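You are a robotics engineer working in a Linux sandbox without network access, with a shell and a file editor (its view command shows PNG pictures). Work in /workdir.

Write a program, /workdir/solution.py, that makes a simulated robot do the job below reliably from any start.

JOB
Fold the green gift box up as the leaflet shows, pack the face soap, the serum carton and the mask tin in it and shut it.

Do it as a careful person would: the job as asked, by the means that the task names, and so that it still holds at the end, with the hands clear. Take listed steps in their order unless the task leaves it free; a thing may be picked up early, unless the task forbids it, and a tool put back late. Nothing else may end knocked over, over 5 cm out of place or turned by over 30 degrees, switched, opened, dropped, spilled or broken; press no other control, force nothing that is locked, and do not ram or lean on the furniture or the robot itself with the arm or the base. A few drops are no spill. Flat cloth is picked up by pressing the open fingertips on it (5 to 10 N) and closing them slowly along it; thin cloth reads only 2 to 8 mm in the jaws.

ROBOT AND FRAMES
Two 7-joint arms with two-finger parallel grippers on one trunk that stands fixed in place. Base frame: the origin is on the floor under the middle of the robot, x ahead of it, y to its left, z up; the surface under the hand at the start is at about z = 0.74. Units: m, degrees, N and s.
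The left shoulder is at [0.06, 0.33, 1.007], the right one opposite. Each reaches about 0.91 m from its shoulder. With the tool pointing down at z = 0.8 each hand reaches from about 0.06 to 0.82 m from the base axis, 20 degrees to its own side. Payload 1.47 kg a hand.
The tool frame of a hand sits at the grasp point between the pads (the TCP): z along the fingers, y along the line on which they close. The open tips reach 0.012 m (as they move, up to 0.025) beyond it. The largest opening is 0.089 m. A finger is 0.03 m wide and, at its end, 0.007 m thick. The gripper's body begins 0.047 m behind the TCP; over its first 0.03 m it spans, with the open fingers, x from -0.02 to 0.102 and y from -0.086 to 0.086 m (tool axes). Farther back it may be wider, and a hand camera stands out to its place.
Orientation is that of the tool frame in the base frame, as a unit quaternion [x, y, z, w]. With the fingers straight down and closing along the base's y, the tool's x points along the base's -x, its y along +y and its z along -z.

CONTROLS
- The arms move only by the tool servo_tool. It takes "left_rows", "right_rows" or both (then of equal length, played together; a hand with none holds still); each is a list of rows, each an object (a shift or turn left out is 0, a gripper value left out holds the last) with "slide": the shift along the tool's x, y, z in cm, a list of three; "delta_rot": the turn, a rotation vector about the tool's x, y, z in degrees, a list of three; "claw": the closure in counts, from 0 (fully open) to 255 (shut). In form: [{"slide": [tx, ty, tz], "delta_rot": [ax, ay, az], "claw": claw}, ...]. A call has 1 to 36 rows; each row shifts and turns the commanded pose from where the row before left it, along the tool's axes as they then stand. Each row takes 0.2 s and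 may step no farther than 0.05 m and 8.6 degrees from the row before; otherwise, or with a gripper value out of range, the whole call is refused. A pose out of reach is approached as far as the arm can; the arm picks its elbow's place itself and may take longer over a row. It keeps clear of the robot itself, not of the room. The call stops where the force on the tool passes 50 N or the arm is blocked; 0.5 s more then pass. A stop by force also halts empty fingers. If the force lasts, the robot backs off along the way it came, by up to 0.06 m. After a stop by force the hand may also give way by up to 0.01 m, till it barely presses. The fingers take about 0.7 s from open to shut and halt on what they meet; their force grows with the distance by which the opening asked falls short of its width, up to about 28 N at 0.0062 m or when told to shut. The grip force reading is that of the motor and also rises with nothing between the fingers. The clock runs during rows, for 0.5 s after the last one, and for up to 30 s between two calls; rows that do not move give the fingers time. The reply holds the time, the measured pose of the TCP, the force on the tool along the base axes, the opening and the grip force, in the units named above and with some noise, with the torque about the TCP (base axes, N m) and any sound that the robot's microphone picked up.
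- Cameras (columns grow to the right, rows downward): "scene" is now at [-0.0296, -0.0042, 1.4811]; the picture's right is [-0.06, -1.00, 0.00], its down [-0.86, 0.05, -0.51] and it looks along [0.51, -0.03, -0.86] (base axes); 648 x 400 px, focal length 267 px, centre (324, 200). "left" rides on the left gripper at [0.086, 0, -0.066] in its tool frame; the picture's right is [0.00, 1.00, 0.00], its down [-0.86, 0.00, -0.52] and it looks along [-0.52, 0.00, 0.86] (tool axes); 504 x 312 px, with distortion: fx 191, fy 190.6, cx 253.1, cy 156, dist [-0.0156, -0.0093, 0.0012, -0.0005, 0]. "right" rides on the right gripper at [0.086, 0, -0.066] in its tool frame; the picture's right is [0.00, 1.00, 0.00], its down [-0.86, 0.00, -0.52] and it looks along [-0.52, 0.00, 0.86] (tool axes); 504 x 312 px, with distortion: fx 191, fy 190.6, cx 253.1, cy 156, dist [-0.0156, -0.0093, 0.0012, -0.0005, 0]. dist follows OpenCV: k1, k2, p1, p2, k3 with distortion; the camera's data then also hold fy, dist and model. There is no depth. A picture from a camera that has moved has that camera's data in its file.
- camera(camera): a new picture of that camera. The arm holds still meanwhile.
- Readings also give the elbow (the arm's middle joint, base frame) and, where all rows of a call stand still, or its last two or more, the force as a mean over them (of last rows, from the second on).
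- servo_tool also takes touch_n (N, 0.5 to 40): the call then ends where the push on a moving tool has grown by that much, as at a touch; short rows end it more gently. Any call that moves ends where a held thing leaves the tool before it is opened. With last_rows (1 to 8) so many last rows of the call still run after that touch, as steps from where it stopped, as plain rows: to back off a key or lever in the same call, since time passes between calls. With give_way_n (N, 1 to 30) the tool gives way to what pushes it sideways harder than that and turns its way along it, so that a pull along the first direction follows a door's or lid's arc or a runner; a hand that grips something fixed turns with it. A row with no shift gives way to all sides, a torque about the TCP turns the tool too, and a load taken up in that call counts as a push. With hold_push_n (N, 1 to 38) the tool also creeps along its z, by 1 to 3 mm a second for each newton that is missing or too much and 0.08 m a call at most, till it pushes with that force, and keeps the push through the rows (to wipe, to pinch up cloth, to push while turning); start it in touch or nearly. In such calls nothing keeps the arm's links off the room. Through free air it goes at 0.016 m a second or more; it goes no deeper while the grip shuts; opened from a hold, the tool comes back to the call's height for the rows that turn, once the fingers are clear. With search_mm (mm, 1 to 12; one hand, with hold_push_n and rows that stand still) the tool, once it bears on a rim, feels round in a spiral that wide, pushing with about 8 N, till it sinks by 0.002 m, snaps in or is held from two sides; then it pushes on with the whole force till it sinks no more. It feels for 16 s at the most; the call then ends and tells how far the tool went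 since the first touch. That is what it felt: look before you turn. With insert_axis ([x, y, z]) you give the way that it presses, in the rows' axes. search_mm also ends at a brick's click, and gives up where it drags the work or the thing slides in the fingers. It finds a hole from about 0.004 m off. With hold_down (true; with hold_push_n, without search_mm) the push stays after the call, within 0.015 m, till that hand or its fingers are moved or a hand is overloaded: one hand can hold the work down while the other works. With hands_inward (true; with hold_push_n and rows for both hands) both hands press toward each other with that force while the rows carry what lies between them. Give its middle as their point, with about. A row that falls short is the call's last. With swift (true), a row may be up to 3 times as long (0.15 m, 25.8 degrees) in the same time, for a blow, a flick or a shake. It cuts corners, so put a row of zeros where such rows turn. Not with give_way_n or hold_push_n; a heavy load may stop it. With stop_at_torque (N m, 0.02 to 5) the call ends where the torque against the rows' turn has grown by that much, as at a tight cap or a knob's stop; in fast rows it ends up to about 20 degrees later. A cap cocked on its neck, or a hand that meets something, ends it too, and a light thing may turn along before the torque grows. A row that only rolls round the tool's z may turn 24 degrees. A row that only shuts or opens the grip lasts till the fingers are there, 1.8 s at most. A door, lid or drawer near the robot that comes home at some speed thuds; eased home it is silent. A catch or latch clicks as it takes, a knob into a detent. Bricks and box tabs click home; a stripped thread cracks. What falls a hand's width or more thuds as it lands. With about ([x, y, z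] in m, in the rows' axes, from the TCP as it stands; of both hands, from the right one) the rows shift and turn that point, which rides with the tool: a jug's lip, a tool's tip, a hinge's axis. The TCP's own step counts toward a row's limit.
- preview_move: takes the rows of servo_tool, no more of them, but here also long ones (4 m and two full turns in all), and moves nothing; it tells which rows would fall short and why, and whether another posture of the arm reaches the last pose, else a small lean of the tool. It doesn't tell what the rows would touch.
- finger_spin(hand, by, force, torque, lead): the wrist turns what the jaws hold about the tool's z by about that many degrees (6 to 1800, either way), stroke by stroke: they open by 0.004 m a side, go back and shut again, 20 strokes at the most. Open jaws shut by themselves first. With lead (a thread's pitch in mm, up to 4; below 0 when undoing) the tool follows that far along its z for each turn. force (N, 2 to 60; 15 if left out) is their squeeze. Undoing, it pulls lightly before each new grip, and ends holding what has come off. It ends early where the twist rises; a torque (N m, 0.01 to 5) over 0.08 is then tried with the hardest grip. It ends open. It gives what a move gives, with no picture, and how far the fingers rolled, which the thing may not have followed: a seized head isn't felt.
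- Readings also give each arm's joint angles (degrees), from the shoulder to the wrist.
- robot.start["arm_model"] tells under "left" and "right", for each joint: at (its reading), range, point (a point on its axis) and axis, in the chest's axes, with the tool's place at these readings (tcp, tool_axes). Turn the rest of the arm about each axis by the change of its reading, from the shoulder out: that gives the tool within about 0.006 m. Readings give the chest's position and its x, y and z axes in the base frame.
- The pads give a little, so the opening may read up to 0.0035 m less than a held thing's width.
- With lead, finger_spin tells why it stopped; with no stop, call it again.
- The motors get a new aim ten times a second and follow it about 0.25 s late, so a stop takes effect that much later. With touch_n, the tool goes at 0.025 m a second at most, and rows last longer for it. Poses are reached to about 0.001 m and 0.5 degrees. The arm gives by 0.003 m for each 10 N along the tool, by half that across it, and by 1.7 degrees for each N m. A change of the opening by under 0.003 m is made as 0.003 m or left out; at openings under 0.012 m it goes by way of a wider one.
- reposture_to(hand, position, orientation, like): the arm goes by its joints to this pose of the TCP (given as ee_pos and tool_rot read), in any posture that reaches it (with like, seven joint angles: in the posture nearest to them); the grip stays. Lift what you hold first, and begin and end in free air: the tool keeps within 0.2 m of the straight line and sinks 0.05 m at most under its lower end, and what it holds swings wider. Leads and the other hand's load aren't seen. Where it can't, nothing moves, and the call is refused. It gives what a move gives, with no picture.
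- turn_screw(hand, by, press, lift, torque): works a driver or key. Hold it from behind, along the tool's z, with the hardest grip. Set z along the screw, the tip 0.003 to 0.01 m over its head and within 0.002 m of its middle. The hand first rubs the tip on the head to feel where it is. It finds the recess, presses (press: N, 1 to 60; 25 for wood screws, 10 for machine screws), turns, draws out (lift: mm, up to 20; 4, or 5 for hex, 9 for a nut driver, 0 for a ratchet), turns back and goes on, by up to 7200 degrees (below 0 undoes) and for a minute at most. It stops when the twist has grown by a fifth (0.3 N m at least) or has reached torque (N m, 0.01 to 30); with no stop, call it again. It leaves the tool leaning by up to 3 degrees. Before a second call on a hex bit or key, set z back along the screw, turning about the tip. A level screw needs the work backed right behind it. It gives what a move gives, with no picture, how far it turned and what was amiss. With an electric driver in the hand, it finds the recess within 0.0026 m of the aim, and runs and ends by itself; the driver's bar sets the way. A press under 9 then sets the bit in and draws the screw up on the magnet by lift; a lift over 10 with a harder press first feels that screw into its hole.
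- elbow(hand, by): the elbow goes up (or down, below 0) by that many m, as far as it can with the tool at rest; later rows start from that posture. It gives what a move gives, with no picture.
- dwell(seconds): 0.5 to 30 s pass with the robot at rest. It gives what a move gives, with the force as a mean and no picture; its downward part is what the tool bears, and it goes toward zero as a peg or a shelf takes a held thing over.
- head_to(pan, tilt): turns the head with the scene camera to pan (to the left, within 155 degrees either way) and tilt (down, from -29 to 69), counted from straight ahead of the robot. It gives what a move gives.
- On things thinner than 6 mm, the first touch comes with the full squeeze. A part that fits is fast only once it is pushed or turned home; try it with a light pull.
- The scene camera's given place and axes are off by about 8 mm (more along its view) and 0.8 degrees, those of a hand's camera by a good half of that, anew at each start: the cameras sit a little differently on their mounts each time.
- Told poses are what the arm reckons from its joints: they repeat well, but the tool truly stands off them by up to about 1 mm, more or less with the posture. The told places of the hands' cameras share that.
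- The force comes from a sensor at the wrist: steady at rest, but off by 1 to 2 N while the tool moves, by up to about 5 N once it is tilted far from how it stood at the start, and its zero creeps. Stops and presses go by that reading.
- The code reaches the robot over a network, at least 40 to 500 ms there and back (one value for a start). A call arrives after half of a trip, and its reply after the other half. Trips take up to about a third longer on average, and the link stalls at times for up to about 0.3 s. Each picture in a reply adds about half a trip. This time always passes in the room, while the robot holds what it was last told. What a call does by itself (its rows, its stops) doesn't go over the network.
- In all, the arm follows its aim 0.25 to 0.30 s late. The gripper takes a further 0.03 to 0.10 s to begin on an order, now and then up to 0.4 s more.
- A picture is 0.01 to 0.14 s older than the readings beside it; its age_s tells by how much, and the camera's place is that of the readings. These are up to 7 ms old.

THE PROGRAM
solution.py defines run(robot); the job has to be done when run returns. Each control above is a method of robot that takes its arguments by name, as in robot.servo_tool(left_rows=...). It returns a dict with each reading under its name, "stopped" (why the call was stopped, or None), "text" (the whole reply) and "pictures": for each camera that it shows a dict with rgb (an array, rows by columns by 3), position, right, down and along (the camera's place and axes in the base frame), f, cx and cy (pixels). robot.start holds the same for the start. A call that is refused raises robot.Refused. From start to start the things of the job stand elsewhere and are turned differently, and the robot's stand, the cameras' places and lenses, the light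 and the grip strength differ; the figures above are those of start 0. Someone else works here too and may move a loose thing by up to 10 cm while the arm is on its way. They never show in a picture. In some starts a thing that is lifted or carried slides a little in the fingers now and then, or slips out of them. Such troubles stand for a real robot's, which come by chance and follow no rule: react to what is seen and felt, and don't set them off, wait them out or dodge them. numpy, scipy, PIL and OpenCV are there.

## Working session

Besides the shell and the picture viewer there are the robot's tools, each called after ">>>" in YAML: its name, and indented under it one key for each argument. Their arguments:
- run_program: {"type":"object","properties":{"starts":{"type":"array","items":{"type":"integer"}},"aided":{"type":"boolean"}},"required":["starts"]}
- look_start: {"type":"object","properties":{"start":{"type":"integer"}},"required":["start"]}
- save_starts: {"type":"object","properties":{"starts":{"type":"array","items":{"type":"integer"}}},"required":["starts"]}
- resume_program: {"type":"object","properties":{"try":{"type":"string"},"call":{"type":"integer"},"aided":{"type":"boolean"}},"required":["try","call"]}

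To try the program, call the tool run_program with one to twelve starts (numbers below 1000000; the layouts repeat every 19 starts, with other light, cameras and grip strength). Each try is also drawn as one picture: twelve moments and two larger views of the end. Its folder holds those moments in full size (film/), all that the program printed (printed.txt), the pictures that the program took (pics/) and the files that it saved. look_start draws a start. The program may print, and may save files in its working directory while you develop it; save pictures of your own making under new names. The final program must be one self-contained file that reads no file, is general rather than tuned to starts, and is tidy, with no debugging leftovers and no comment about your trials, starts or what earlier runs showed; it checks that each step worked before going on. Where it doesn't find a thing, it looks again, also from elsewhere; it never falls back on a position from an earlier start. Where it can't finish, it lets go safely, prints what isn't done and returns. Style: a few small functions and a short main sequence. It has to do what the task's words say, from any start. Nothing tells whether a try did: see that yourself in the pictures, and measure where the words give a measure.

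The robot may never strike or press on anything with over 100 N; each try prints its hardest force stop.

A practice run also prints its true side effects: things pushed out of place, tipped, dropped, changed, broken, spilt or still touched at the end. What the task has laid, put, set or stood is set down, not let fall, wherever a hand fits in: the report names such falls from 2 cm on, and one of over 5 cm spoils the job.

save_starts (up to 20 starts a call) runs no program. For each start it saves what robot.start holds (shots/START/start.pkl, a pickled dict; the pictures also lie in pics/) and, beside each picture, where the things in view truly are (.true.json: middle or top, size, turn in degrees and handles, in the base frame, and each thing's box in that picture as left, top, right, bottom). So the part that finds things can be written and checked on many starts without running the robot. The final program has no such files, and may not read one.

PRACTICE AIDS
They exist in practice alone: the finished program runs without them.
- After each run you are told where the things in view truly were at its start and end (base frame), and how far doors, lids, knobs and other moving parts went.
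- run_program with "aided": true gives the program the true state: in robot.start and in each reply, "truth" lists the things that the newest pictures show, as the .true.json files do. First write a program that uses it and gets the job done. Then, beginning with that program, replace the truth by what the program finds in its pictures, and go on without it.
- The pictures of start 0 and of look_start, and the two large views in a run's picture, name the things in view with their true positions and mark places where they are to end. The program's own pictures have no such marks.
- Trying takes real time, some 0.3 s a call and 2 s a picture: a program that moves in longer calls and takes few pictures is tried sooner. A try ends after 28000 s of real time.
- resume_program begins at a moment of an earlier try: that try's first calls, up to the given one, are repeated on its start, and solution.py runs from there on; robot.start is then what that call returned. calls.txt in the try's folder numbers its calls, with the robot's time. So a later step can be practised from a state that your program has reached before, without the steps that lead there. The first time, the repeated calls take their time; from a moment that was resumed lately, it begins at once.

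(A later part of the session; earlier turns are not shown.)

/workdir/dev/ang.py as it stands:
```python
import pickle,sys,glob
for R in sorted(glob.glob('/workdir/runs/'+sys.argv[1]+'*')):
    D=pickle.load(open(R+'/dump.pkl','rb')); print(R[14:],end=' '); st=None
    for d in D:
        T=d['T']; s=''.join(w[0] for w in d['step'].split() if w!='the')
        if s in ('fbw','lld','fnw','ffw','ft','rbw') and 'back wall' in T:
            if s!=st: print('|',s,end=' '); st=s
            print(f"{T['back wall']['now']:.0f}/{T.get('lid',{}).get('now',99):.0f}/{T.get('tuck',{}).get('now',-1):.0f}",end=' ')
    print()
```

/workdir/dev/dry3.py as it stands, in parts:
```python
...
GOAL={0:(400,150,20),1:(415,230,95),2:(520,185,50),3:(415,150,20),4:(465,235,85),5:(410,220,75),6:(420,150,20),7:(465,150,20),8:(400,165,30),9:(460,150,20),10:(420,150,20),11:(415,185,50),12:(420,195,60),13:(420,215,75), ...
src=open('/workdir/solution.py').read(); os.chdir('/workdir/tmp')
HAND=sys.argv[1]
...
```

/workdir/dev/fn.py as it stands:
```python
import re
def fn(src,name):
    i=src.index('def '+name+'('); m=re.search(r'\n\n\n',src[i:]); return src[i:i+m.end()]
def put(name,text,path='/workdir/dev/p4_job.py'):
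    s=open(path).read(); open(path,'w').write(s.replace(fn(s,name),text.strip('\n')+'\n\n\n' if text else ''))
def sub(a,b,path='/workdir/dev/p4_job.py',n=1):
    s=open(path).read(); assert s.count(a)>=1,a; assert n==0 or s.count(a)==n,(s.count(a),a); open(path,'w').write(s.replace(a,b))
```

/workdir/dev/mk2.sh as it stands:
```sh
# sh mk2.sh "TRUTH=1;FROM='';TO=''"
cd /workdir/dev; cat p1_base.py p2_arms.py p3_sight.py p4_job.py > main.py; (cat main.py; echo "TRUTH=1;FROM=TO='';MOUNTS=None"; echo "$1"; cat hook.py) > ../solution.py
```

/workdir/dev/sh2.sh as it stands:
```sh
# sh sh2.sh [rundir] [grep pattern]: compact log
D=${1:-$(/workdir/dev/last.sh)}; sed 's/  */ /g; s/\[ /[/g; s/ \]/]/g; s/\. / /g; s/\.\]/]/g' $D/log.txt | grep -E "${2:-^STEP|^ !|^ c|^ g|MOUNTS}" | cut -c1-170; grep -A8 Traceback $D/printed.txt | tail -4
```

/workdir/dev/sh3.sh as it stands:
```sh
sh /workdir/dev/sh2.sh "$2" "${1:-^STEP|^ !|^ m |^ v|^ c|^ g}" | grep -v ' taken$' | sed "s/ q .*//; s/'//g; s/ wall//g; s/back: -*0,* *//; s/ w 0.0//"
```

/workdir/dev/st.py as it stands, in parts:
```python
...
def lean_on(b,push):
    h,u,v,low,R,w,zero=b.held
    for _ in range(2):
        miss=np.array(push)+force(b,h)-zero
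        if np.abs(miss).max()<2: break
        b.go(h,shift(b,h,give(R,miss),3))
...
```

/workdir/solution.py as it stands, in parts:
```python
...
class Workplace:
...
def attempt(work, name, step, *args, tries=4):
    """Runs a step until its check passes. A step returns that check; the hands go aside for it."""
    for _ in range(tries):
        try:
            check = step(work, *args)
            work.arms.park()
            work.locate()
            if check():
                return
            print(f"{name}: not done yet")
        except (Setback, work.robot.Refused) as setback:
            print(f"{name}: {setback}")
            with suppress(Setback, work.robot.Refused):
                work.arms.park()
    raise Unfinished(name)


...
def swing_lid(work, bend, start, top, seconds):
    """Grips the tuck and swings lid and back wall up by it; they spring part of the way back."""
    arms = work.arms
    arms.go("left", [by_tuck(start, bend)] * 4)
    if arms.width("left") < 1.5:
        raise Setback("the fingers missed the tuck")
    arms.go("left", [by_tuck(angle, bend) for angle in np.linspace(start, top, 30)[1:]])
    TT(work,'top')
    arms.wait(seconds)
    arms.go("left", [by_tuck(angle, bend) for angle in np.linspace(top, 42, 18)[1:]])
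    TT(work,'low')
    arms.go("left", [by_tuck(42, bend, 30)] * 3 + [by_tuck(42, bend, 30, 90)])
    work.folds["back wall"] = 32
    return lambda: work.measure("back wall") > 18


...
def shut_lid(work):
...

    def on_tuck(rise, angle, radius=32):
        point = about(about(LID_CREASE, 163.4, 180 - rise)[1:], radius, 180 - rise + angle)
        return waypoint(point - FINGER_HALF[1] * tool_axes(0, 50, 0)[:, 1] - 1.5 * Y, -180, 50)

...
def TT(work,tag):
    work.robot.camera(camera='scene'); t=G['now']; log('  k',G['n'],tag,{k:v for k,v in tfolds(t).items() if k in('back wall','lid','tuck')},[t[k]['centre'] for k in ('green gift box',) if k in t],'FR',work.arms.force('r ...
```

>>> run_program:
  starts: [30,32,34,35,37]
  aided: true

```text
start 30: the program ran to its end; ended at 1075 s after 467 calls; force stops 0; side effects: none; picture: runs/067_start30/film.png
truly, at the start (base frame, m): green gift box middle [0.396, 0.205, 0.741], turned 9.0 degrees; face soap middle [0.324, -0.144, 0.754], turned -81.0 degrees; green gift box inside top [0.395, 0.206, 0.743], turned 9.0 degrees; serum carton middle [0.409, -0.14, 0.755], turned -92.0 degrees; mask tin middle [0.494, -0.135, 0.754], turned -87.0 degrees; green gift box front wall middle [0.412, 0.094, 0.741], turned to -0.0 degrees (shut 90.0, open 0.0); green gift box right side middle [0.517, 0.223, 0.741], turned to 0.0 degrees (shut 90.0, open 0.0); green gift box wall top middle [0.417, 0.065, 0.741], turned to -0.0 degrees (shut 90.0, open 0.0); green gift box right front ear middle [0.533, 0.112, 0.741], turned to -0.0 degrees (shut 90.0, open 0.0); green gift box back wall middle [0.379, 0.316, 0.741], turned to -0.0 degrees (shut 90.0, open 0.0); green gift box inner wall middle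 [0.421, 0.037, 0.741], turned to -0.0 degrees (shut 90.0, open 0.0); white goods tray middle [0.409, -0.14, 0.745], turned -87.0 degrees; green gift box left side middle [0.275, 0.186, 0.741], turned to 0.0 degrees (shut 90.0, open 0.0); green gift box right back ear middle [0.5, 0.333, 0.741], turned to 0.0 degrees (shut 90.0, open 0.0); green gift box left front ear middle [0.292, 0.075, 0.741], turned to -0.0 degrees (shut 90.0, open 0.0); green gift box left back ear middle [0.258, 0.297, 0.741], turned to 0.0 degrees (shut 90.0, open 0.0)
truly, at the end (base frame, m): white goods tray middle [0.409, -0.14, 0.745], turned -87.0 degrees; towel middle [0.622, -0.388, 0.761], its own corners [[0.533, -0.356, 0.743], [0.656, -0.431, 0.743], [0.766, -0.408, 0.743], [0.54, -0.32, 0.743]], 26% lying open; green gift box wall top middle [0.423, -0.026, 0.792], turned to 91.3 degrees (shut 90.0, open 0.0); green gift box inner wall middle [0.423, -0.022, 0.767], turned to 87.9 degrees (shut 90.0, open 0.0); green gift box lid flap middle [0.423, -0.018, 0.768], turned to 86.1 degrees (shut 90.0, open 0.0); green gift box right side middle [0.518, 0.06, 0.767], turned to 89.6 degrees (shut 90.0, open 0.0); green gift box right lid wing middle [0.511, 0.064, 0.771], turned to 97.4 degrees (shut 90.0, open 0.0); green gift box lid middle [0.421, 0.064, 0.791], turned to 93.6 degrees (shut 90.0, open 0.0); green gift box left lid wing middle [0.331, 0.059, 0.771], turned to 95.1 degrees (shut 90.0, open 0.0); green gift box left side middle [0.325, 0.055, 0.767], turned to 89.6 degrees (shut 90.0, open 0.0)
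truly, parts that move: green gift box front wall turns from 90 (shut) to 0 (open) degrees: -0 at the start, -0 to 90.3 on the way, 89.4 at the end; green gift box right side turns from 90 (shut) to 0 (open) degrees: 0 at the start, 0 to 159.2 on the way, 89.6 at the end; green gift box wall top turns from 90 (shut) to 0 (open) degrees: -0 at the start, -0 to 95 on the way, 91.3 at the end; green gift box right front ear turns from 90 (shut) to 0 (open) degrees: -0 at the start, -72.9 to 159.2 on the way, 89.6 at the end; green gift box back wall turns from 90 (shut) to 0 (open) degrees: -0 at the start, -1.8 to 90.5 on the way, 87.6 at the end; green gift box inner wall turns from 90 (shut) to 0 (open) degrees: -0 at the start, -0 to 111.6 on the way, 87.9 at the end; green gift box left side turns from 90 (shut) to 0 (open) degrees: 0 at the start, 0 to 159.3 on the way, 89.6 at the end; green gift box right back ear turns from 90 (shut) to 0 (open) degrees: 0 at the start, -69.6 to 159.7 on the way, 89.5 at the end
packing the face soap: not done yet

start 32: the program ran to its end; ended at 988 s after 454 calls; force stops 0; side effects: none; picture: runs/067_start32/film.png
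truly, at the start (base frame, m): green gift box middle [0.399, 0.258, 0.741], turned 20.0 degrees; face soap middle [0.33, -0.109, 0.754], turned -89.0 degrees; green gift box inside top [0.398, 0.259, 0.743], turned 20.0 degrees; serum carton middle [0.414, -0.116, 0.755], turned -100.0 degrees; mask tin middle [0.499, -0.124, 0.754], turned -95.0 degrees; gift box leaflet middle [0.757, 0.278, 0.873], turned -90.0 degrees; green gift box right side middle [0.514, 0.299, 0.741], turned to 0.0 degrees (shut 90.0, open 0.0); green gift box right back ear middle [0.476, 0.404, 0.741], turned to 0.0 degrees (shut 90.0, open 0.0); green gift box right front ear middle [0.552, 0.193, 0.741], turned to -0.0 degrees (shut 90.0, open 0.0); white goods tray middle [0.414, -0.116, 0.745], turned -95.0 degrees; green gift box back wall middle [0.361, 0.363, 0.741], turned to -0.0 degrees (shut 90.0, open 0.0); green gift box right lid wing middle [0.429, 0.505, 0.741], turned to 0.0 degrees (shut 90.0, open 0.0); green gift box front wall middle [0.437, 0.152, 0.741], turned to -0.0 degrees (shut 90.0, open 0.0); green gift box wall top middle [0.446, 0.125, 0.741], turned to -0.0 degrees (shut 90.0, open 0.0); green gift box inner wall middle [0.456, 0.098, 0.741], turned to -0.0 degrees (shut 90.0, open 0.0); green gift box lid middle [0.325, 0.464, 0.741], turned to 0.0 degrees (shut 90.0, open 0.0)
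truly, at the end (base frame, m): towel middle [0.622, -0.338, 0.761], its own corners [[0.533, -0.306, 0.743], [0.656, -0.381, 0.743], [0.766, -0.358, 0.743], [0.54, -0.27, 0.743]], 26% lying open; white goods tray middle [0.414, -0.116, 0.745], turned -95.0 degrees; green gift box wall top middle [0.423, -0.004, 0.792], turned to 92.0 degrees (shut 90.0, open 0.0); green gift box inner wall middle [0.423, 0.0, 0.767], turned to 87.2 degrees (shut 90.0, open 0.0); green gift box lid flap middle [0.423, 0.004, 0.768], turned to 86.1 degrees (shut 90.0, open 0.0); green gift box right side middle [0.517, 0.082, 0.767], turned to 89.8 degrees (shut 90.0, open 0.0); green gift box right lid wing middle [0.511, 0.086, 0.771], turned to 96.5 degrees (shut 90.0, open 0.0); green gift box lid middle [0.421, 0.086, 0.791], turned to 93.6 degrees (shut 90.0, open 0.0); green gift box back wall middle [0.419, 0.167, 0.767], turned to 87.6 degrees (shut 90.0, open 0.0); green gift box left lid wing middle [0.331, 0.081, 0.771], turned to 95.4 degrees (shut 90.0, open 0.0); green gift box left side middle [0.324, 0.077, 0.767], turned to 89.8 degrees (shut 90.0, open 0.0); gift box leaflet middle [0.757, 0.278, 0.873], turned -90.0 degrees
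truly, parts that move: green gift box right side turns from 90 (shut) to 0 (open) degrees: 0 at the start, 0 to 159.1 on the way, 89.8 at the end; green gift box right back ear turns from 90 (shut) to 0 (open) degrees: 0 at the start, -68.9 to 158.4 on the way, 89.5 at the end; green gift box right front ear turns from 90 (shut) to 0 (open) degrees: -0 at the start, -72.6 to 159.1 on the way, 89.6 at the end; green gift box back wall turns from 90 (shut) to 0 (open) degrees: -0 at the start, -2.2 to 90.5 on the way, 87.6 at the end; green gift box right lid wing turns from 90 (shut) to 0 (open) degrees: 0 at the start, 0 to 162 on the way, 96.5 at the end; green gift box front wall turns from 90 (shut) to 0 (open) degrees: -0 at the start, -0 to 90 on the way, 89.5 at the end; green gift box wall top turns from 90 (shut) to 0 (open) degrees: -0 at the start, -0 to 97.3 on the way, 92 at the end; green gift box inner wall turns from 90 (shut) to 0 (open) degrees: -0 at the start, -0 to 109.4 on the way, 87.2 at the end

start 34: the program ran to its end; ended at 1061 s after 442 calls; force stops 0; side effects: none; picture: runs/067_start34/film.png
truly, at the start (base frame, m): green gift box middle [0.461, 0.164, 0.741], turned -19.0 degrees; face soap middle [0.374, -0.209, 0.754], turned -89.0 degrees; green gift box inside top [0.462, 0.166, 0.743], turned -19.0 degrees; serum carton middle [0.459, -0.216, 0.755], turned -100.0 degrees; mask tin middle [0.544, -0.222, 0.754], turned -95.0 degrees; white goods tray middle [0.459, -0.216, 0.745], turned -95.0 degrees; green gift box front wall middle [0.424, 0.058, 0.741], turned to -0.0 degrees (shut 90.0, open 0.0); green gift box wall top middle [0.415, 0.031, 0.741], turned to -0.0 degrees (shut 90.0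, open 0.0); green gift box left side middle [0.346, 0.204, 0.741], turned to 0.0 degrees (shut 90.0, open 0.0); green gift box right side middle [0.577, 0.124, 0.741], turned to 0.0 degrees (shut 90.0, open 0.0); green gift box left front ear middle [0.309, 0.098, 0.741], turned to -0.0 degrees (shut 90.0, open 0.0); green gift box inner wall middle [0.406, 0.004, 0.741], turned to -0.0 degrees (shut 90.0, open 0.0); green gift box back wall middle [0.498, 0.27, 0.741], turned to -0.0 degrees (shut 90.0, open 0.0); green gift box right front ear middle [0.54, 0.018, 0.741], turned to -0.0 degrees (shut 90.0, open 0.0); green gift box left back ear middle [0.383, 0.31, 0.741], turned to 0.0 degrees (shut 90.0, open 0.0); green gift box right back ear middle [0.613, 0.23, 0.741], turned to 0.0 degrees (shut 90.0, open 0.0)
truly, at the end (base frame, m): white goods tray middle [0.459, -0.216, 0.745], turned -95.0 degrees; green gift box wall top middle [0.419, -0.058, 0.793], turned to 90.4 degrees (shut 90.0, open 0.0); green gift box front wall middle [0.419, -0.061, 0.767], turned to 89.4 degrees (shut 90.0, open 0.0); green gift box inner wall middle [0.419, -0.054, 0.767], turned to 88.8 degrees (shut 90.0, open 0.0); green gift box lid flap middle [0.419, -0.05, 0.768], turned to 86.1 degrees (shut 90.0, open 0.0); towel middle [0.672, -0.438, 0.761], its own corners [[0.583, -0.406, 0.743], [0.706, -0.481, 0.743], [0.817, -0.458, 0.743], [0.59, -0.37, 0.743]], 26% lying open; green gift box right side middle [0.514, 0.028, 0.767], turned to 89.6 degrees (shut 90.0, open 0.0); green gift box right lid wing middle [0.507, 0.032, 0.771], turned to 96.9 degrees (shut 90.0, open 0.0); green gift box lid middle [0.417, 0.033, 0.791], turned to 93.7 degrees (shut 90.0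, open 0.0); green gift box left lid wing middle [0.328, 0.028, 0.771], turned to 96.4 degrees (shut 90.0, open 0.0); green gift box left side middle [0.321, 0.024, 0.767], turned to 89.6 degrees (shut 90.0, open 0.0); green gift box back wall middle [0.416, 0.113, 0.767], turned to 87.6 degrees (shut 90.0, open 0.0)
truly, parts that move: green gift box front wall turns from 90 (shut) to 0 (open) degrees: -0 at the start, -0 to 90.6 on the way, 89.4 at the end; green gift box wall top turns from 90 (shut) to 0 (open) degrees: -0 at the start, -0 to 95 on the way, 90.4 at the end; green gift box left side turns from 90 (shut) to 0 (open) degrees: 0 at the start, 0 to 159.2 on the way, 89.6 at the end; green gift box right side turns from 90 (shut) to 0 (open) degrees: 0 at the start, 0 to 159.4 on the way, 89.6 at the end; green gift box left front ear turns from 90 (shut) to 0 (open) degrees: -0 at the start, -66.1 to 156.4 on the way, 89.6 at the end; green gift box inner wall turns from 90 (shut) to 0 (open) degrees: -0 at the start, -0 to 132.5 on the way, 88.8 at the end; green gift box back wall turns from 90 (shut) to 0 (open) degrees: -0 at the start, -2.3 to 90.5 on the way, 87.6 at the end; green gift box right front ear turns from 90 (shut) to 0 (open) degrees: -0 at the start, -73.4 to 158.7 on the way, 89.6 at the end

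start 35: the program ran to its end; ended at 1037 s after 478 calls; force stops 0; side effects: none; picture: runs/067_start35/film.png
truly, at the start (base frame, m): green gift box middle [0.447, 0.11, 0.741], turned 0.0 degrees; face soap middle [0.366, -0.236, 0.754], turned -90.0 degrees; green gift box inside top [0.447, 0.112, 0.743], turned 0.0 degrees; serum carton middle [0.45, -0.244, 0.755], turned -101.0 degrees; mask tin middle [0.535, -0.253, 0.754], turned -96.0 degrees; white goods tray middle [0.45, -0.244, 0.745], turned -96.0 degrees; green gift box inner wall middle [0.448, -0.059, 0.741], turned to -0.0 degrees (shut 90.0, open 0.0); green gift box wall top middle [0.448, -0.031, 0.741], turned to -0.0 degrees (shut 90.0, open 0.0); green gift box front wall middle [0.448, -0.002, 0.741], turned to -0.0 degrees (shut 90.0, open 0.0); green gift box left side middle [0.325, 0.11, 0.741], turned to 0.0 degrees (shut 90.0, open 0.0); green gift box right front ear middle [0.57, -0.001, 0.741], turned to -0.0 degrees (shut 90.0, open 0.0); green gift box left front ear middle [0.326, -0.003, 0.741], turned to -0.0 degrees (shut 90.0, open 0.0); green gift box left back ear middle [0.324, 0.221, 0.741], turned to 0.0 degrees (shut 90.0, open 0.0); green gift box back wall middle [0.446, 0.223, 0.741], turned to -0.0 degrees (shut 90.0, open 0.0); towel middle [0.672, -0.488, 0.761], its own corners [[0.583, -0.456, 0.743], [0.706, -0.531, 0.743], [0.817, -0.508, 0.743], [0.59, -0.42, 0.743]], 26% lying open; green gift box right side middle [0.569, 0.111, 0.741], turned to 0.0 degrees (shut 90.0, open 0.0)
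truly, at the end (base frame, m): white goods tray middle [0.45, -0.244, 0.745], turned -96.0 degrees; green gift box wall top middle [0.424, -0.06, 0.793], turned to 90.4 degrees (shut 90.0, open 0.0); green gift box front wall middle [0.424, -0.063, 0.767], turned to 89.4 degrees (shut 90.0, open 0.0); green gift box inner wall middle [0.424, -0.056, 0.767], turned to 88.9 degrees (shut 90.0, open 0.0); green gift box lid flap middle [0.424, -0.052, 0.766], turned to 85.6 degrees (shut 90.0, open 0.0); green gift box right side middle [0.519, 0.026, 0.767], turned to 89.6 degrees (shut 90.0, open 0.0); green gift box right lid wing middle [0.512, 0.03, 0.77], turned to 96.3 degrees (shut 90.0, open 0.0); green gift box lid middle [0.422, 0.031, 0.79], turned to 94.1 degrees (shut 90.0, open 0.0); towel middle [0.672, -0.488, 0.761], its own corners [[0.583, -0.456, 0.743], [0.706, -0.531, 0.743], [0.817, -0.508, 0.743], [0.59, -0.42, 0.743]], 26% lying open; green gift box left lid wing middle [0.332, 0.025, 0.77], turned to 96.3 degrees (shut 90.0, open 0.0); green gift box left side middle [0.325, 0.021, 0.767], turned to 89.6 degrees (shut 90.0, open 0.0); green gift box back wall middle [0.419, 0.111, 0.767], turned to 87.7 degrees (shut 90.0, open 0.0)
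truly, parts that move: green gift box inner wall turns from 90 (shut) to 0 (open) degrees: -0 at the start, -0 to 129.4 on the way, 88.9 at the end; green gift box wall top turns from 90 (shut) to 0 (open) degrees: -0 at the start, -0 to 94.9 on the way, 90.4 at the end; green gift box front wall turns from 90 (shut) to 0 (open) degrees: -0 at the start, -0 to 90.6 on the way, 89.4 at the end; green gift box left side turns from 90 (shut) to 0 (open) degrees: 0 at the start, 0 to 158.8 on the way, 89.6 at the end; green gift box right front ear turns from 90 (shut) to 0 (open) degrees: -0 at the start, -72.8 to 159.4 on the way, 89.6 at the end; green gift box left front ear turns from 90 (shut) to 0 (open) degrees: -0 at the start, -64.5 to 156.8 on the way, 89.6 at the end; green gift box left back ear turns from 90 (shut) to 0 (open) degrees: 0 at the start, -71.5 to 160.1 on the way, 89.5 at the end; green gift box back wall turns from 90 (shut) to 0 (open) degrees: -0 at the start, -2.1 to 90.5 on the way, 87.7 at the end
folding the near side: not done yet

start 37: the program ran to its end; ended at 1106 s after 462 calls; force stops 0; side effects: none; picture: runs/067_start37/film.png
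truly, at the start (base frame, m): green gift box middle [0.467, 0.277, 0.741], turned -14.0 degrees; face soap middle [0.371, -0.085, 0.754], turned -82.0 degrees; green gift box inside top [0.468, 0.278, 0.743], turned -14.0 degrees; serum carton middle [0.456, -0.082, 0.755], turned -93.0 degrees; mask tin middle [0.541, -0.079, 0.754], turned -88.0 degrees; white goods tray middle [0.456, -0.082, 0.745], turned -88.0 degrees; green gift box left side middle [0.349, 0.306, 0.741], turned to 0.0 degrees (shut 90.0, open 0.0); green gift box inner wall middle [0.426, 0.112, 0.741], turned to -0.0 degrees (shut 90.0, open 0.0); green gift box back wall middle [0.495, 0.385, 0.741], turned to -0.0 degrees (shut 90.0, open 0.0); green gift box left back ear middle [0.376, 0.414, 0.741], turned to 0.0 degrees (shut 90.0, open 0.0); green gift box wall top middle [0.433, 0.14, 0.741], turned to -0.0 degrees (shut 90.0, open 0.0); green gift box right front ear middle [0.559, 0.138, 0.741], turned to -0.0 degrees (shut 90.0, open 0.0); green gift box front wall middle [0.44, 0.168, 0.741], turned to -0.0 degrees (shut 90.0, open 0.0); green gift box left front ear middle [0.322, 0.197, 0.741], turned to -0.0 degrees (shut 90.0, open 0.0); green gift box right side middle [0.586, 0.247, 0.741], turned to 0.0 degrees (shut 90.0, open 0.0); green gift box lid middle [0.52, 0.489, 0.741], turned to 0.0 degrees (shut 90.0, open 0.0)
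truly, at the end (base frame, m): towel middle [0.672, -0.288, 0.761], its own corners [[0.583, -0.256, 0.743], [0.706, -0.331, 0.743], [0.816, -0.308, 0.743], [0.59, -0.22, 0.743]], 26% lying open; white goods tray middle [0.456, -0.082, 0.745], turned -88.0 degrees; green gift box wall top middle [0.424, 0.027, 0.792], turned to 91.5 degrees (shut 90.0, open 0.0); green gift box front wall middle [0.424, 0.024, 0.767], turned to 89.4 degrees (shut 90.0, open 0.0); green gift box inner wall middle [0.424, 0.031, 0.767], turned to 87.7 degrees (shut 90.0, open 0.0); green gift box lid flap middle [0.423, 0.035, 0.767], turned to 85.9 degrees (shut 90.0, open 0.0); green gift box back wall middle [0.419, 0.198, 0.767], turned to 87.6 degrees (shut 90.0, open 0.0); green gift box right side middle [0.518, 0.113, 0.767], turned to 89.8 degrees (shut 90.0, open 0.0); green gift box right lid wing middle [0.511, 0.117, 0.771], turned to 97.3 degrees (shut 90.0, open 0.0); green gift box lid middle [0.421, 0.118, 0.79], turned to 93.8 degrees (shut 90.0, open 0.0); gift box leaflet middle [0.771, 0.311, 0.873], turned -98.0 degrees; green gift box left lid wing middle [0.331, 0.112, 0.771], turned to 96.0 degrees (shut 90.0, open 0.0); green gift box left side middle [0.325, 0.108, 0.767], turned to 89.8 degrees (shut 90.0, open 0.0)
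truly, parts that move: green gift box left side turns from 90 (shut) to 0 (open) degrees: 0 at the start, 0 to 158.9 on the way, 89.8 at the end; green gift box inner wall turns from 90 (shut) to 0 (open) degrees: -0 at the start, -0 to 108.6 on the way, 87.7 at the end; green gift box back wall turns from 90 (shut) to 0 (open) degrees: -0 at the start, -1.6 to 90.5 on the way, 87.6 at the end; green gift box left back ear turns from 90 (shut) to 0 (open) degrees: 0 at the start, -71.9 to 159.4 on the way, 89.5 at the end; green gift box wall top turns from 90 (shut) to 0 (open) degrees: -0 at the start, -0 to 95 on the way, 91.5 at the end; green gift box right front ear turns from 90 (shut) to 0 (open) degrees: -0 at the start, -73.1 to 159.3 on the way, 89.6 at the end; green gift box front wall turns from 90 (shut) to 0 (open) degrees: -0 at the start, -0 to 90.4 on the way, 89.4 at the end; green gift box left front ear turns from 90 (shut) to 0 (open) degrees: -0 at the start, -65.6 to 155.8 on the way, 89.6 at the end
packing the serum carton: the serum carton is not in the hand
```

```bash
cd /workdir; for f in p1_base p2_arms p3_sight p4_job; do cp dev/$f.py dev/okC_$f.py; done; sh dev/sum.sh 067 | cut -c1-330; python3 dev/ang.py 067 | sed 's/| fnw.*| ft/| ft/'; grep -h ' k .* \(top\|low\)' runs/067*/log.txt | sed "s/'//g" | cut -c1-150; grep -h '^  g' runs/067_start30/log.txt | head -8;  grep -h '^  k' runs/067*/log.txt | grep -v 'top\|low' | tr '\n' ' ' | sed 's/  k [0-9]* //g' | cut -c1-2000
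```

```text
067_start30 fb@0 sb@26 fns@42 ffs@68 fnbe@93 ffbe@112 fnfe@131 fffe@148 rfw@166 lfw@188 bbtt@220 fbw@229:e5 lld@270:e4 fnw@290 ffw@317 ft@343 rbw@369 pfs@389 psc@417 pmt@431 sl@445
   nbe=-40,89 ns=92,88,90 nfe=-36,88,90 fbe=-38,90 fs=92,87,90 ffe=-39,89 iw=34,86,88 wt=28,93,92 fw=46,90 t=23,57,54,86 bw=35,0,31,88 nwg=95 fwg=98 l=94
   ! lfw 208 heard: click, click
   ! pfs PRINT packing the face soap: not done yet
067_start32 fb@0 sb@26 fns@43 ffs@70 fnbe@96 ffbe@114 fnfe@132 fffe@149 rfw@167 lfw@188 bbtt@222 fbw@231 lld@271 fnw@291 ffw@318 ft@344 rbw@370 pfs@390 psc@404 pmt@418 sl@432
   nbe=-40,89 ns=92,88,90 nfe=-36,87,90 fbe=-37,88 fs=92,87,85,89 ffe=-39,89 iw=18,85,87 fw=46,90 wt=43,94,92 t=14,22,57,55,86 bw=34,0,29,88 nwg=96 fwg=97 l=94
   ! lfw 209 heard: click, click
067_start34 fb@0 sb@26 fns@42 ffs@67 fnbe@92 ffbe@110 fnfe@127 fffe@144 rfw@161 lfw@182 bbtt@213 fbw@222:e5 lld@263:e4 fnw@281 ffw@307 ft@333 rbw@359:e4 pfs@378 psc@392 pmt@406 sl@420
   nbe=-40,89 ns=93,88 nfe=-36,88,90 fbe=-38,90 ffe=-40,89 fs=92,88,86,90 iw=57,86,88 wt=7,93,92 fw=45,90 t=14,22,58,54,86 bw=36,0,30,88 nwg=97 fwg=97 l=94
   ! lfw 201 heard: click, click
067_start35 fb@0 sb@26 fns@43 ffs@95 fnbe@121 ffbe@139 fnfe@157 fffe@176 rfw@193 lfw@214 bbtt@246 fbw@255:e4 lld@296:e4 fnw@315 ffw@342 ft@368 rbw@394 pfs@414 psc@428 pmt@442 sl@456
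   ns=3,92,88,90 nbe=-39,89 nfe=-35,87 fbe=-38,88 ffe=-39,89 fs=92,88,90 iw=54,86,88 wt=10,93,92 fw=45,90 t=22,57,54,86 bw=34,0,29,88 nwg=97 fwg=97 l=94
   ! fns PRINT folding the near side: not done yet
   ! lfw 234 heard: click, click
067_start37 fb@0 sb@26 fns@42 ffs@69 fnbe@95 ffbe@114 fnfe@133 fffe@150 rfw@169 lfw@191 bbtt@223:e4 fbw@232:e4 lld@273:e5 fnw@292:e4 ffw@319:e4 ft@345:e4 rbw@370:e5 pfs@390 psc@404:e4 pmt@427 sl@441
   nbe=-39,90 ns=92,88,90 nfe=-35,87,90 fbe=-38,89 fs=92,87,86,89 ffe=-40,89 iw=17,86,88 fw=46,90 wt=43,93,92 t=22,57,54,86 bw=35,0,31,88 nwg=96 fwg=98 l=94
   ! lfw 210 heard: click, click
   ! psc PRINT packing the serum carton: the serum carton is not in the hand
067_start30 | fbw -0/0/0 -0/0/0 -0/99/-1 0/-0/-1 89/10/43 42/2/40 | lld 35/99/-1 35/99/23 | ft 1/-1/22 0/0/22 0/0/57 1/-1/57 | rbw 1/-1/57 1/-1/57 82/7/56 42/1/54 31/-0/54 
067_start32 | fbw -0/0/0 -0/0/0 -0/99/-1 0/99/14 89/10/42 42/2/40 | lld 34/99/22 34/99/22 | ft 1/-1/22 1/0/22 1/0/57 1/-1/57 | rbw 1/-1/57 1/-1/57 81/8/56 41/2/55 29/-0/55 
067_start34 | fbw -0/0/0 -0/0/0 -0/99/-1 0/-0/14 90/9/42 43/2/40 | lld 36/99/22 36/-0/22 | ft 0/-1/22 0/0/22 0/0/58 | rbw 1/-1/58 1/-1/58 81/8/55 42/2/54 
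067_start35 | fbw 0/-0/0 -0/0/0 -0/0/-1 0/-0/-1 90/9/42 42/2/40 | lld 34/-0/22 34/-0/22 | ft 1/-1/22 1/0/22 1/0/57 | rbw 1/-1/57 1/-1/57 81/8/55 42/2/54 
067_start37 | fbw -0/0/0 -0/0/0 -0/99/-1 0/99/-1 90/9/42 35/-0/22 | lld 35/99/22 35/99/-1 0/-0/22 | ft 1/-1/22 1/0/22 1/0/57 1/-1/57 | rbw 1/-1/57 1/-1/57 82/6/55 42/2/54 31/-0/54 
  k 262 top {tuck: 42.8, lid: 9.6, back wall: 89.2} [[0.42, 0.05, 0.743]] FR [ 0.4  1.8 20.2] FL [ 0.2  0.8 -6.2]
  k 265 low {tuck: 40.5, lid: 1.8, back wall: 42.1} [[0.419, 0.051, 0.742]] FR [ 0.3  2.1 18.6] FL [ 0.1 -6.7 -5.7]
  k 381 top {tuck: 55.6, lid: 6.7, back wall: 81.8} [[0.421, 0.053, 0.742]] FR [-0.7  1.5 19.4] FL [ 0.1  0.2 -4.7]
  k 384 low {tuck: 54.0, lid: 1.2, back wall: 42.0} [[0.421, 0.053, 0.741]] FR [-1.  -0.5 19.5] FL [-0.  -0.5 -0.6]
  k 263 top {tuck: 42.4, lid: 9.8, back wall: 89.4} [[0.42, 0.075, 0.743]] FR [-1.5  2.1 17.9] FL [ 0.7  0.5 -4.5]
  k 266 low {tuck: 40.1, lid: 2.0, back wall: 42.2} [[0.419, 0.076, 0.742]] FR [-0.6  3.4 15.4] FL [ 0.7 -6.  -4.7]
  k 382 top {tuck: 55.9, lid: 7.8, back wall: 80.8} [[0.422, 0.076, 0.741]] FR [ 0.2  2.5 17.8] FL [-2.   0.2 -2. ]
  k 385 low {tuck: 54.7, lid: 1.8, back wall: 41.2} [[0.421, 0.076, 0.741]] FR [ 0.1  1.7 17.9] FL [0.6 0.7 1.3]
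  k 255 top {tuck: 42.4, lid: 9.2, back wall: 90.0} [[0.415, 0.021, 0.743]] FR [-1.3  2.1 21.4] FL [ 0.5  0.9 -5.7]
  k 258 low {tuck: 39.7, lid: 1.9, back wall: 42.7} [[0.414, 0.021, 0.741]] FR [-0.5  2.2 17.8] FL [ 1.6 -6.2 -5.2]
  k 370 top {tuck: 55.0, lid: 7.7, back wall: 81.4} [[0.418, 0.022, 0.741]] FR [-1.5  0.8 18.8] FL [ 0.3  0.7 -3.5]
  k 373 low {tuck: 54.0, lid: 1.7, back wall: 41.8} [[0.418, 0.021, 0.741]] FR [-1.6 -0.3 19.3] FL [3.1 2.  1.4]
  k 288 top {tuck: 42.5, lid: 8.6, back wall: 90.0} [[0.42, 0.019, 0.744]] FR [-0.6  1.7 22.4] FL [-3.1  1.6 -6.7]
  k 291 low {tuck: 39.7, lid: 1.8, back wall: 42.4} [[0.419, 0.02, 0.742]] FR [-0.1  2.4 19.7] FL [-0.3 -6.5 -5.5]
  k 406 top {tuck: 55.4, lid: 7.8, back wall: 81.2} [[0.423, 0.02, 0.741]] FR [-0.3  1.5 19.7] FL [-2.   1.  -2.6]
  k 409 low {tuck: 54.4, lid: 1.6, back wall: 41.6} [[0.423, 0.02, 0.741]] FR [-0.4  0.1 20.3] FL [0.2 1.5 2.1]
  k 265 top {tuck: 41.6, lid: 9.4, back wall: 90.2} [[0.421, 0.106, 0.743]] FR [-0.9  3.3 20.5] FL [-3.5  1.1 -5.3]
  k 268 low {tuck: 39.9, lid: 2.0} [[0.419, 0.106, 0.741]] FR [-1.4  2.9 18.6] FL [ 0.2 -5.5 -5.2]
  k 382 top {tuck: 55.1, lid: 6.5, back wall: 82.3} [[0.422, 0.107, 0.742]] FR [-2.8  2.  20.5] FL [-0.3  0.3 -4.7]
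  k 385 low {tuck: 53.7, lid: 1.5, back wall: 42.5} [[0.422, 0.108, 0.741]] FR [-2.3  1.9 19.6] FL [0.5 1.  1. ]
  g 390 face  [-102.9 -195.5    8.9] true [-103.7 -192.5   14.5    7.2    0. ]
  g 392 face  [-102.8 -195.5    8.6] true [-103.8 -192.4   14.5    7.2    0. ]
  g 403 face  [-32.8   5.6   2.9] true [-35.4   5.5  13.5   0.2   0. ]
  g 404 face  [-33.    5.9   3.6] true [-35.4   5.6  13.5   0.2   0. ]
  g 406 face  [-31.7   4.9   3. ] true [-35.    5.6  13.5   0.3   0. ]
  g 417 face  [-31.3 -25.8   5.8] true [-34.5 -25.5  13.5   0.2   0. ]
  g 418 serum [ -17.8 -194.5   -2.1] true [ -18.7 -191.1   15.5   -3.8    0. ]
  g 420 serum [ -17.1 -194.3   -2.8] true [ -18.7 -191.2   15.5   -3.8    0. ]
[-10363, -935] [-10798, -176] [-229, -103] [-895, -58] [-801, -67] [-569, -130] [-17037, -975] back wall 34 true 35.0 back wall 0 true -0.0 [-3797, -437] [-2699, -92] [-154, -33] back wall 0 true 0.6 back wall 32 true 30.7 lid 92 true 93.6 [-9306, -939] [-8132, -179] [-156, -106] [-862, -57] [-980, -58] [-347, -117] [-16324, -988] back wall 32 true 34.2 back wall 0 true -0.0 [-3357, -399] [-2171, -103] [-71, -25] back wall 0 true 0.8 back wall 32 true 29.4 lid 92 true 93.6 [-8140, -917] [-8526, -165] [-256, -93] [-1025, -66] [-1088, -66] [-301, -119] [-14486, -949] back wall 34 true 35.5 back wall 0 true -0.0 [-2833, -399] [-2338, -97] [-72, -35] back wall 0 true 0.6 back wall 32 true 29.6 lid 92 true 93.7 [10072, 1854] [-8789, -1103] [-10957, -223] [-384, -109] [-1020, -73] [-687, -74] [-364, -134] [-15472, -1089] back wall 32 true 34.5 back wall 0 true -0.0 [-3192, -471] [-2947, -109] [-150, -41] back wall 0 true 0.9 back wall 32 true 29.4 lid 92 true 94.1 [-8674, -1394] [-8828, -254] [-220, -144] [-888, -74] [-1545, -71] [-273, -194] [-15721, -1465] back wall 34 true 35.4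 back wall 0 true 0.2 [-3187, -585] [-2423, -146] [-211, -17] back wall 0 true 1.0 back wall 34 true 30.7 lid 92 true 93.8 
```

```bash
cd /workdir; sh dev/sh3.sh '' runs/067_start37 | awk '/STEP packing the serum/{s=1} /STEP packing the mask/{s=0} s' | grep -v ' L \[' | cut -c1-140; sed -n '408,412p' runs/067_start37/calls.txt
```

```text
STEP packing the serum carton 404
 c 405 true [422 108 0.6] err [0.6 -3 1.9] 
 g 405 serum [28.1 -190.6 -4.3] true [25.4 -188.3 15.5 -5.5 0]
 m 406 R [98.1 -190.2 100.1] e [-0 0.5 0.1] F [-0.2 0.6 -0.1] w 54.0
 c 407 true [422 108 0.6] err [0.6 -3.2 1.8] 
 g 407 serum [28.3 -190.5 -4.5] true [25.5 -188 15.5 -5.4 0]
 m 408 R [28.5 -190.3 71.9] e [0.1 0.3 -0.1] F [-0.3 0.5 0] w 54.0
 m 409 R [28.8 -190.3 7.7] e [0.5 0.2 -0.3] F [-0.3 0.3 0] w 54.0
 m 410 R [42.4 4.3 71.7] e [0.4 0.4 -0.3] F [-0.1 0.6 -0.3]
 ! PRINT packing the serum carton: the serum carton is not in the hand
 m 411 R [93.5 -339.1 210.7] e [0.1 -0.1 0.2] F [-0.4 0.5 -0.1]
 m 413 R [93.5 -339 210.7] e [0.1 -0 0.2] F [-0.4 0.4 -0.1]
 c 414 true [422 108 0.6] err [0.5 -3.1 1.9] 
 g 414 serum [-40.9 -199.8 -21.2] true [-43 -197.3 15.5 -21.4 0]
 m 415 R [28 -199.4 100.3] e [-1.1 0.4 0.3] F [-0.2 0.6 -0.1] w 54.0
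 c 416 true [422 108 0.6] err [0.6 -3.6 1.6] 
 g 416 serum [-39.7 -199.3 -21.3] true [-42.2 -196.9 15.5 -21.2 0]
 m 417 R [-40 -199.5 72.4] e [-0.3 -0.2 0.4] F [-0.3 0.4 0.3] w 54.0
 m 418 R [-40.3 -199 8.5] e [-0.6 0.3 0.5] F [-0.4 0.8 0.1] w 54.0
 m 419 R [41.9 3.4 72.3] e [-0.2 -0.5 0.3] F [0.1 0.5 -0.2] w 31.9
 c 420 true [422 108 0.6] err [0.3 -3.3 1.6] 
 m 421 R [41.8 3.9 72.1] e [-0.3 -0 0.1] F [-0.4 0.4 -0.3] w 31.9
 m 422 R [42.2 4.1 6.4] e [0 0 0] F [-0.4 0.9 0.4] w 31.9
 m 423 R [41.9 3.7 6.3] e [-0.3 -0.4 -0.1] F [-0.3 0.5 0.2] w 44.0
 m 424 R [96.8 -338.9 209.4] e [1.7 -0.6 -1.1] F [-0.1 0.9 0.1] w 44.0
 m 426 R [95.3 -338.9 210.3] e [0.2 -0.5 -0.2] F [-0.4 0.6 0.1] w 44.0
 c 427 true [422 108 0.6] err [0.6 -3 1.9] 
 g 427 serum [48.2 4 -0.9] true [41.6 4.2 14.5 -0.5 0]
408 972.1 s servo_tool
409 975.6 s servo_tool
410 979.6 s servo_tool
411 983.5 s servo_tool
412 984.6 s reposture_to
```

View /workdir/runs/067_start37/film.png

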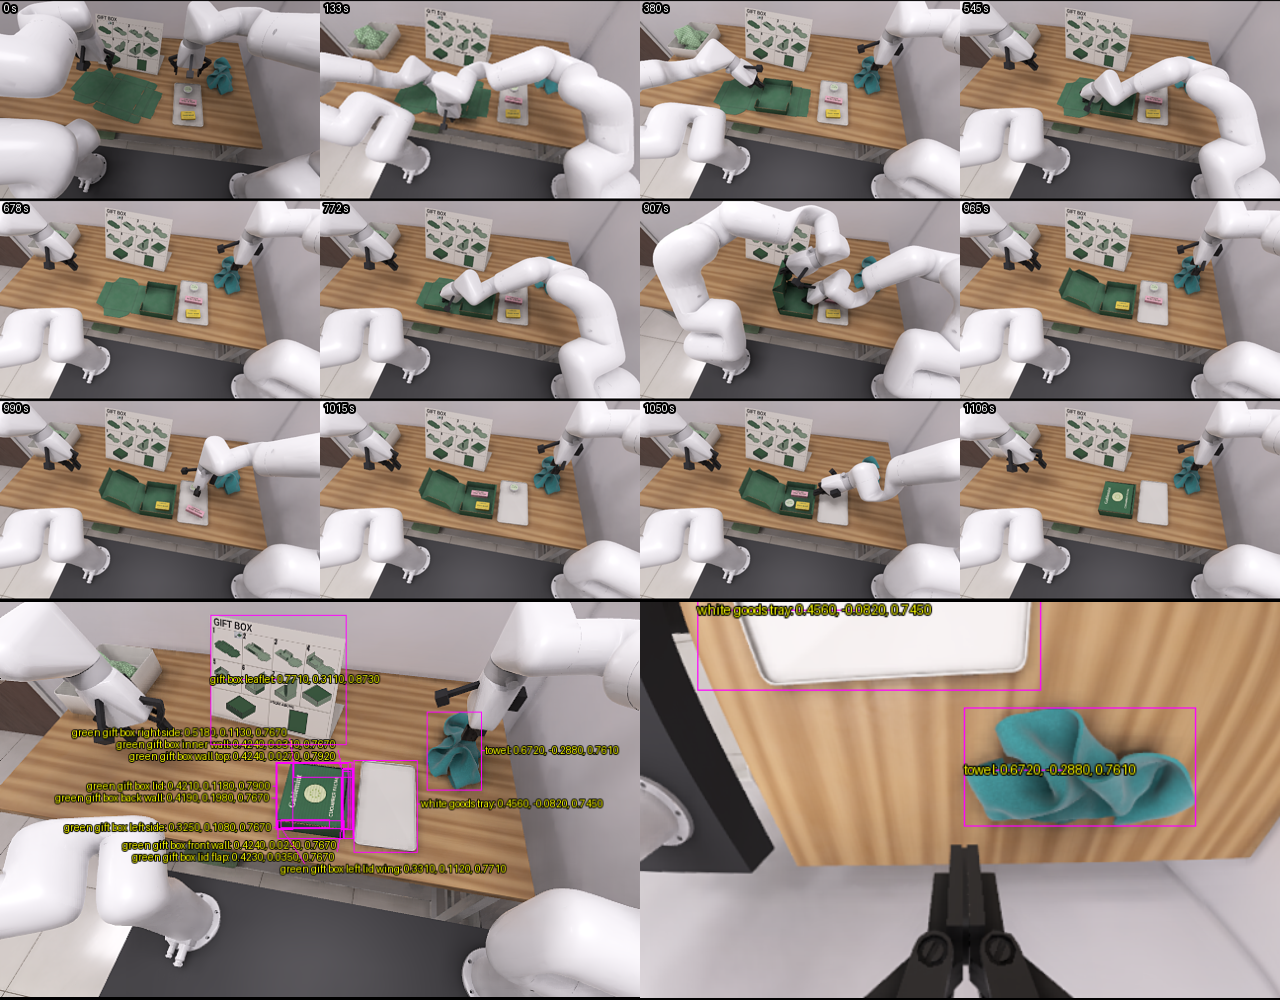

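```bash
cd /workdir/dev; python3 - <<'E'
from fn import *
sub("    TT(work,'top')\n","")
sub("    TT(work,'low')\n","")
E
cat > sab.sh <<'E'
python3 - <<'P'
s=open('/workdir/solution.py').read()
a="    def on_tuck(rise, angle, radius=32):\n"
assert a in s
s=s.replace(a,"    G['tries']=G.get('tries',0)+1\n"+a+"        if G['tries']==1: angle=min(angle,50)\n")
s=s.replace("for _ in range(tries):","for _ in range(2):")
open('/workdir/solution.py','w').write(s)
P
E
grep MOUNTS ../runs/067_start32/log.txt | sed 's/MOUNTS //; s/ z .*//' > m32.txt; sh mk2.sh "TRUTH=0;FROM='shutting';TO='';MOUNTS=$(cat m32.txt)"; sh sab.sh; python3 -m py_compile ../solution.py; sed -n '430,434p' ../runs/067_start32/calls.txt
```

```text
430 928.9 s reposture_to
431 929.9 s reposture_to
432 930.0 s camera
433 935.4 s servo_tool
434 935.6 s camera
```

>>> resume_program:
  try: "067_start32"
  call: 432
  aided: true

```text
start 32: the program ran to its end; ended at 1021 s after 37 calls; force stops 0; side effects: none; picture: runs/068_start32/film.png
truly, at the start (base frame, m): green gift box middle [0.399, 0.258, 0.741], turned 20.0 degrees; face soap middle [0.33, -0.109, 0.754], turned -89.0 degrees; green gift box inside top [0.398, 0.259, 0.743], turned 20.0 degrees; serum carton middle [0.414, -0.116, 0.755], turned -100.0 degrees; mask tin middle [0.499, -0.124, 0.754], turned -95.0 degrees; gift box leaflet middle [0.757, 0.278, 0.873], turned -90.0 degrees; green gift box right side middle [0.514, 0.299, 0.741], turned to 0.0 degrees (shut 90.0, open 0.0); green gift box right back ear middle [0.476, 0.404, 0.741], turned to 0.0 degrees (shut 90.0, open 0.0); green gift box right front ear middle [0.552, 0.193, 0.741], turned to -0.0 degrees (shut 90.0, open 0.0);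 white goods tray middle [0.414, -0.116, 0.745], turned -95.0 degrees; green gift box back wall middle [0.361, 0.363, 0.741], turned to -0.0 degrees (shut 90.0, open 0.0); green gift box right lid wing middle [0.429, 0.505, 0.741], turned to 0.0 degrees (shut 90.0, open 0.0); green gift box front wall middle [0.437, 0.152, 0.741], turned to -0.0 degrees (shut 90.0, open 0.0); green gift box wall top middle [0.446, 0.125, 0.741], turned to -0.0 degrees (shut 90.0, open 0.0); green gift box inner wall middle [0.456, 0.098, 0.741], turned to -0.0 degrees (shut 90.0, open 0.0); green gift box lid middle [0.325, 0.464, 0.741], turned to 0.0 degrees (shut 90.0, open 0.0)
truly, at the end (base frame, m): green gift box middle [0.422, 0.071, 0.741], turned 0.0 degrees; face soap middle [0.389, 0.047, 0.753], turned -88.0 degrees; green gift box inside top [0.422, 0.072, 0.743], turned 0.0 degrees; serum carton middle [0.466, 0.078, 0.754], turned -89.0 degrees; mask tin middle [0.395, 0.119, 0.753], turned -98.0 degrees; towel middle [0.622, -0.338, 0.761], its own corners [[0.533, -0.306, 0.743], [0.656, -0.381, 0.743], [0.766, -0.358, 0.743], [0.54, -0.27, 0.743]], 26% lying open; white goods tray middle [0.414, -0.116, 0.745], turned -95.0 degrees; green gift box right front ear middle [0.489, -0.013, 0.767], turned to 89.6 degrees (shut 90.0, open 0.0); green gift box wall top middle [0.422, -0.013, 0.792], turned to 91.9 degrees (shut 90.0, open 0.0); green gift box front wall middle [0.422, -0.016, 0.767], turned to 89.5 degrees (shut 90.0, open 0.0); green gift box inner wall middle [0.422, -0.009, 0.767], turned to 87.3 degrees (shut 90.0, open 0.0); green gift box left front ear middle [0.355, -0.013, 0.767], turned to 89.6 degrees (shut 90.0, open 0.0); green gift box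 lid middle [0.422, 0.168, 0.86], turned to 53.1 degrees (shut 90.0, open 0.0); green gift box right side middle [0.519, 0.071, 0.767], turned to 89.8 degrees (shut 90.0, open 0.0); green gift box lid flap middle [0.422, 0.128, 0.95], turned to 45.5 degrees (shut 90.0, open 0.0); green gift box left lid wing middle [0.332, 0.148, 0.859], turned to 95.5 degrees (shut 90.0, open 0.0)
truly, parts that move: green gift box right side turns from 90 (shut) to 0 (open) degrees: 0 at the start, 0 to 159.1 on the way, 89.8 at the end; green gift box right back ear turns from 90 (shut) to 0 (open) degrees: 0 at the start, -68.9 to 158.4 on the way, 88.3 at the end; green gift box right front ear turns from 90 (shut) to 0 (open) degrees: -0 at the start, -72.6 to 159.1 on the way, 89.6 at the end; green gift box back wall turns from 90 (shut) to 0 (open) degrees: -0 at the start, -2.2 to 90.5 on the way, 90.1 at the end; green gift box right lid wing turns from 90 (shut) to 0 (open) degrees: 0 at the start, 0 to 162 on the way, 96.8 at the end; green gift box front wall turns from 90 (shut) to 0 (open) degrees: -0 at the start, -0 to 90 on the way, 89.5 at the end; green gift box wall top turns from 90 (shut) to 0 (open) degrees: -0 at the start, -0 to 97.3 on the way, 91.9 at the end; green gift box inner wall turns from 90 (shut) to 0 (open) degrees: -0 at the start, -0 to 109.4 on the way, 87.3 at the end
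shutting the lid: not done yet
shutting the lid: a wing has caught on a side wall
Not done: shutting the lid, and all that follows it.
```

```bash
cd /workdir; sh dev/sh3.sh '^STEP|^ !|^ k|^ c|^ m .* L' runs/068_start32 | sed 's/ e \[[^]]*\]//' | cut -c1-170 | tail -42
```

```text
 c 2 true [421 76 1.1] err [2 -2.8 -1] {tuck: 55, near wing: 96, far wing: 97, top: 92, far front ear: 90, front: 89, inner: 87, near front 
STEP shutting the lid 2
 c 4 true [421 76 1.1] err [2.1 -2.8 -1] {near side: 90, far side: 90, near back ear: 89, far back ear: 88}
 c 9 true [421 76 1.1] err [2.1 -2.8 -1] 
 m 10 L [-0.1 348.5 149.9] F [1.6 -0.7 -0.2]
 m 11 L [-0.8 91.4 186.8] F [1.3 -0.2 -0.4]
 m 12 L [-1.5 8.9 149.1] F [0.7 0.7 0.6]
 m 13 L [-1.5 52.2 113.1] F [0.9 -0 0.5] w 89.0
 m 15 L [-1.2 49.7 60.2] F [0.8 -1 1.6] w 89.0
 m 17 L [-0.9 47.3 55.1] F [0.2 -0.3 0.4] w 88.3
 m 19 L [-1.2 41.7 49.3] F [-2.6 -1.9 7.1] w 89.9
 m 21 L [-21.9 410.4 219.8] F [0.4 -0.4 -0.3] w 88.3
 m 22 L [-22.2 410.3 219.8] F [0.5 -0.8 -0.2] w 88.3
 c 24 true [421 73 0.6] err [2.1 -1.4 0.5] {lid: 53, tuck: 45}
 k 24 lid 6 true 52.8
 ! PRINT shutting the lid: not done yet
 c 26 true [421 73 0.6] err [1.4 -0.2 0.5] 
 c 31 true [421 73 0.6] err [1.3 -0.3 0.4] 
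 m 32 L [0.7 348.2 150] F [1.9 -1.4 -0.1]
 m 33 L [0.3 91.8 188.2] F [0.9 -0.9 -0.2]
 m 34 L [2.2 34.1 167.4] F [1.7 1.4 1.2]
 ! PRINT shutting the lid: a wing has caught on a side
 m 35 L [-17.5 415.9 220.4] F [0.5 -0.8 -0.3]
 m 36 L [-15 417.5 220.2] F [0.5 -0.8 -0.2]
 ! PRINT Not done: shutting the lid, and all that follows it.
```

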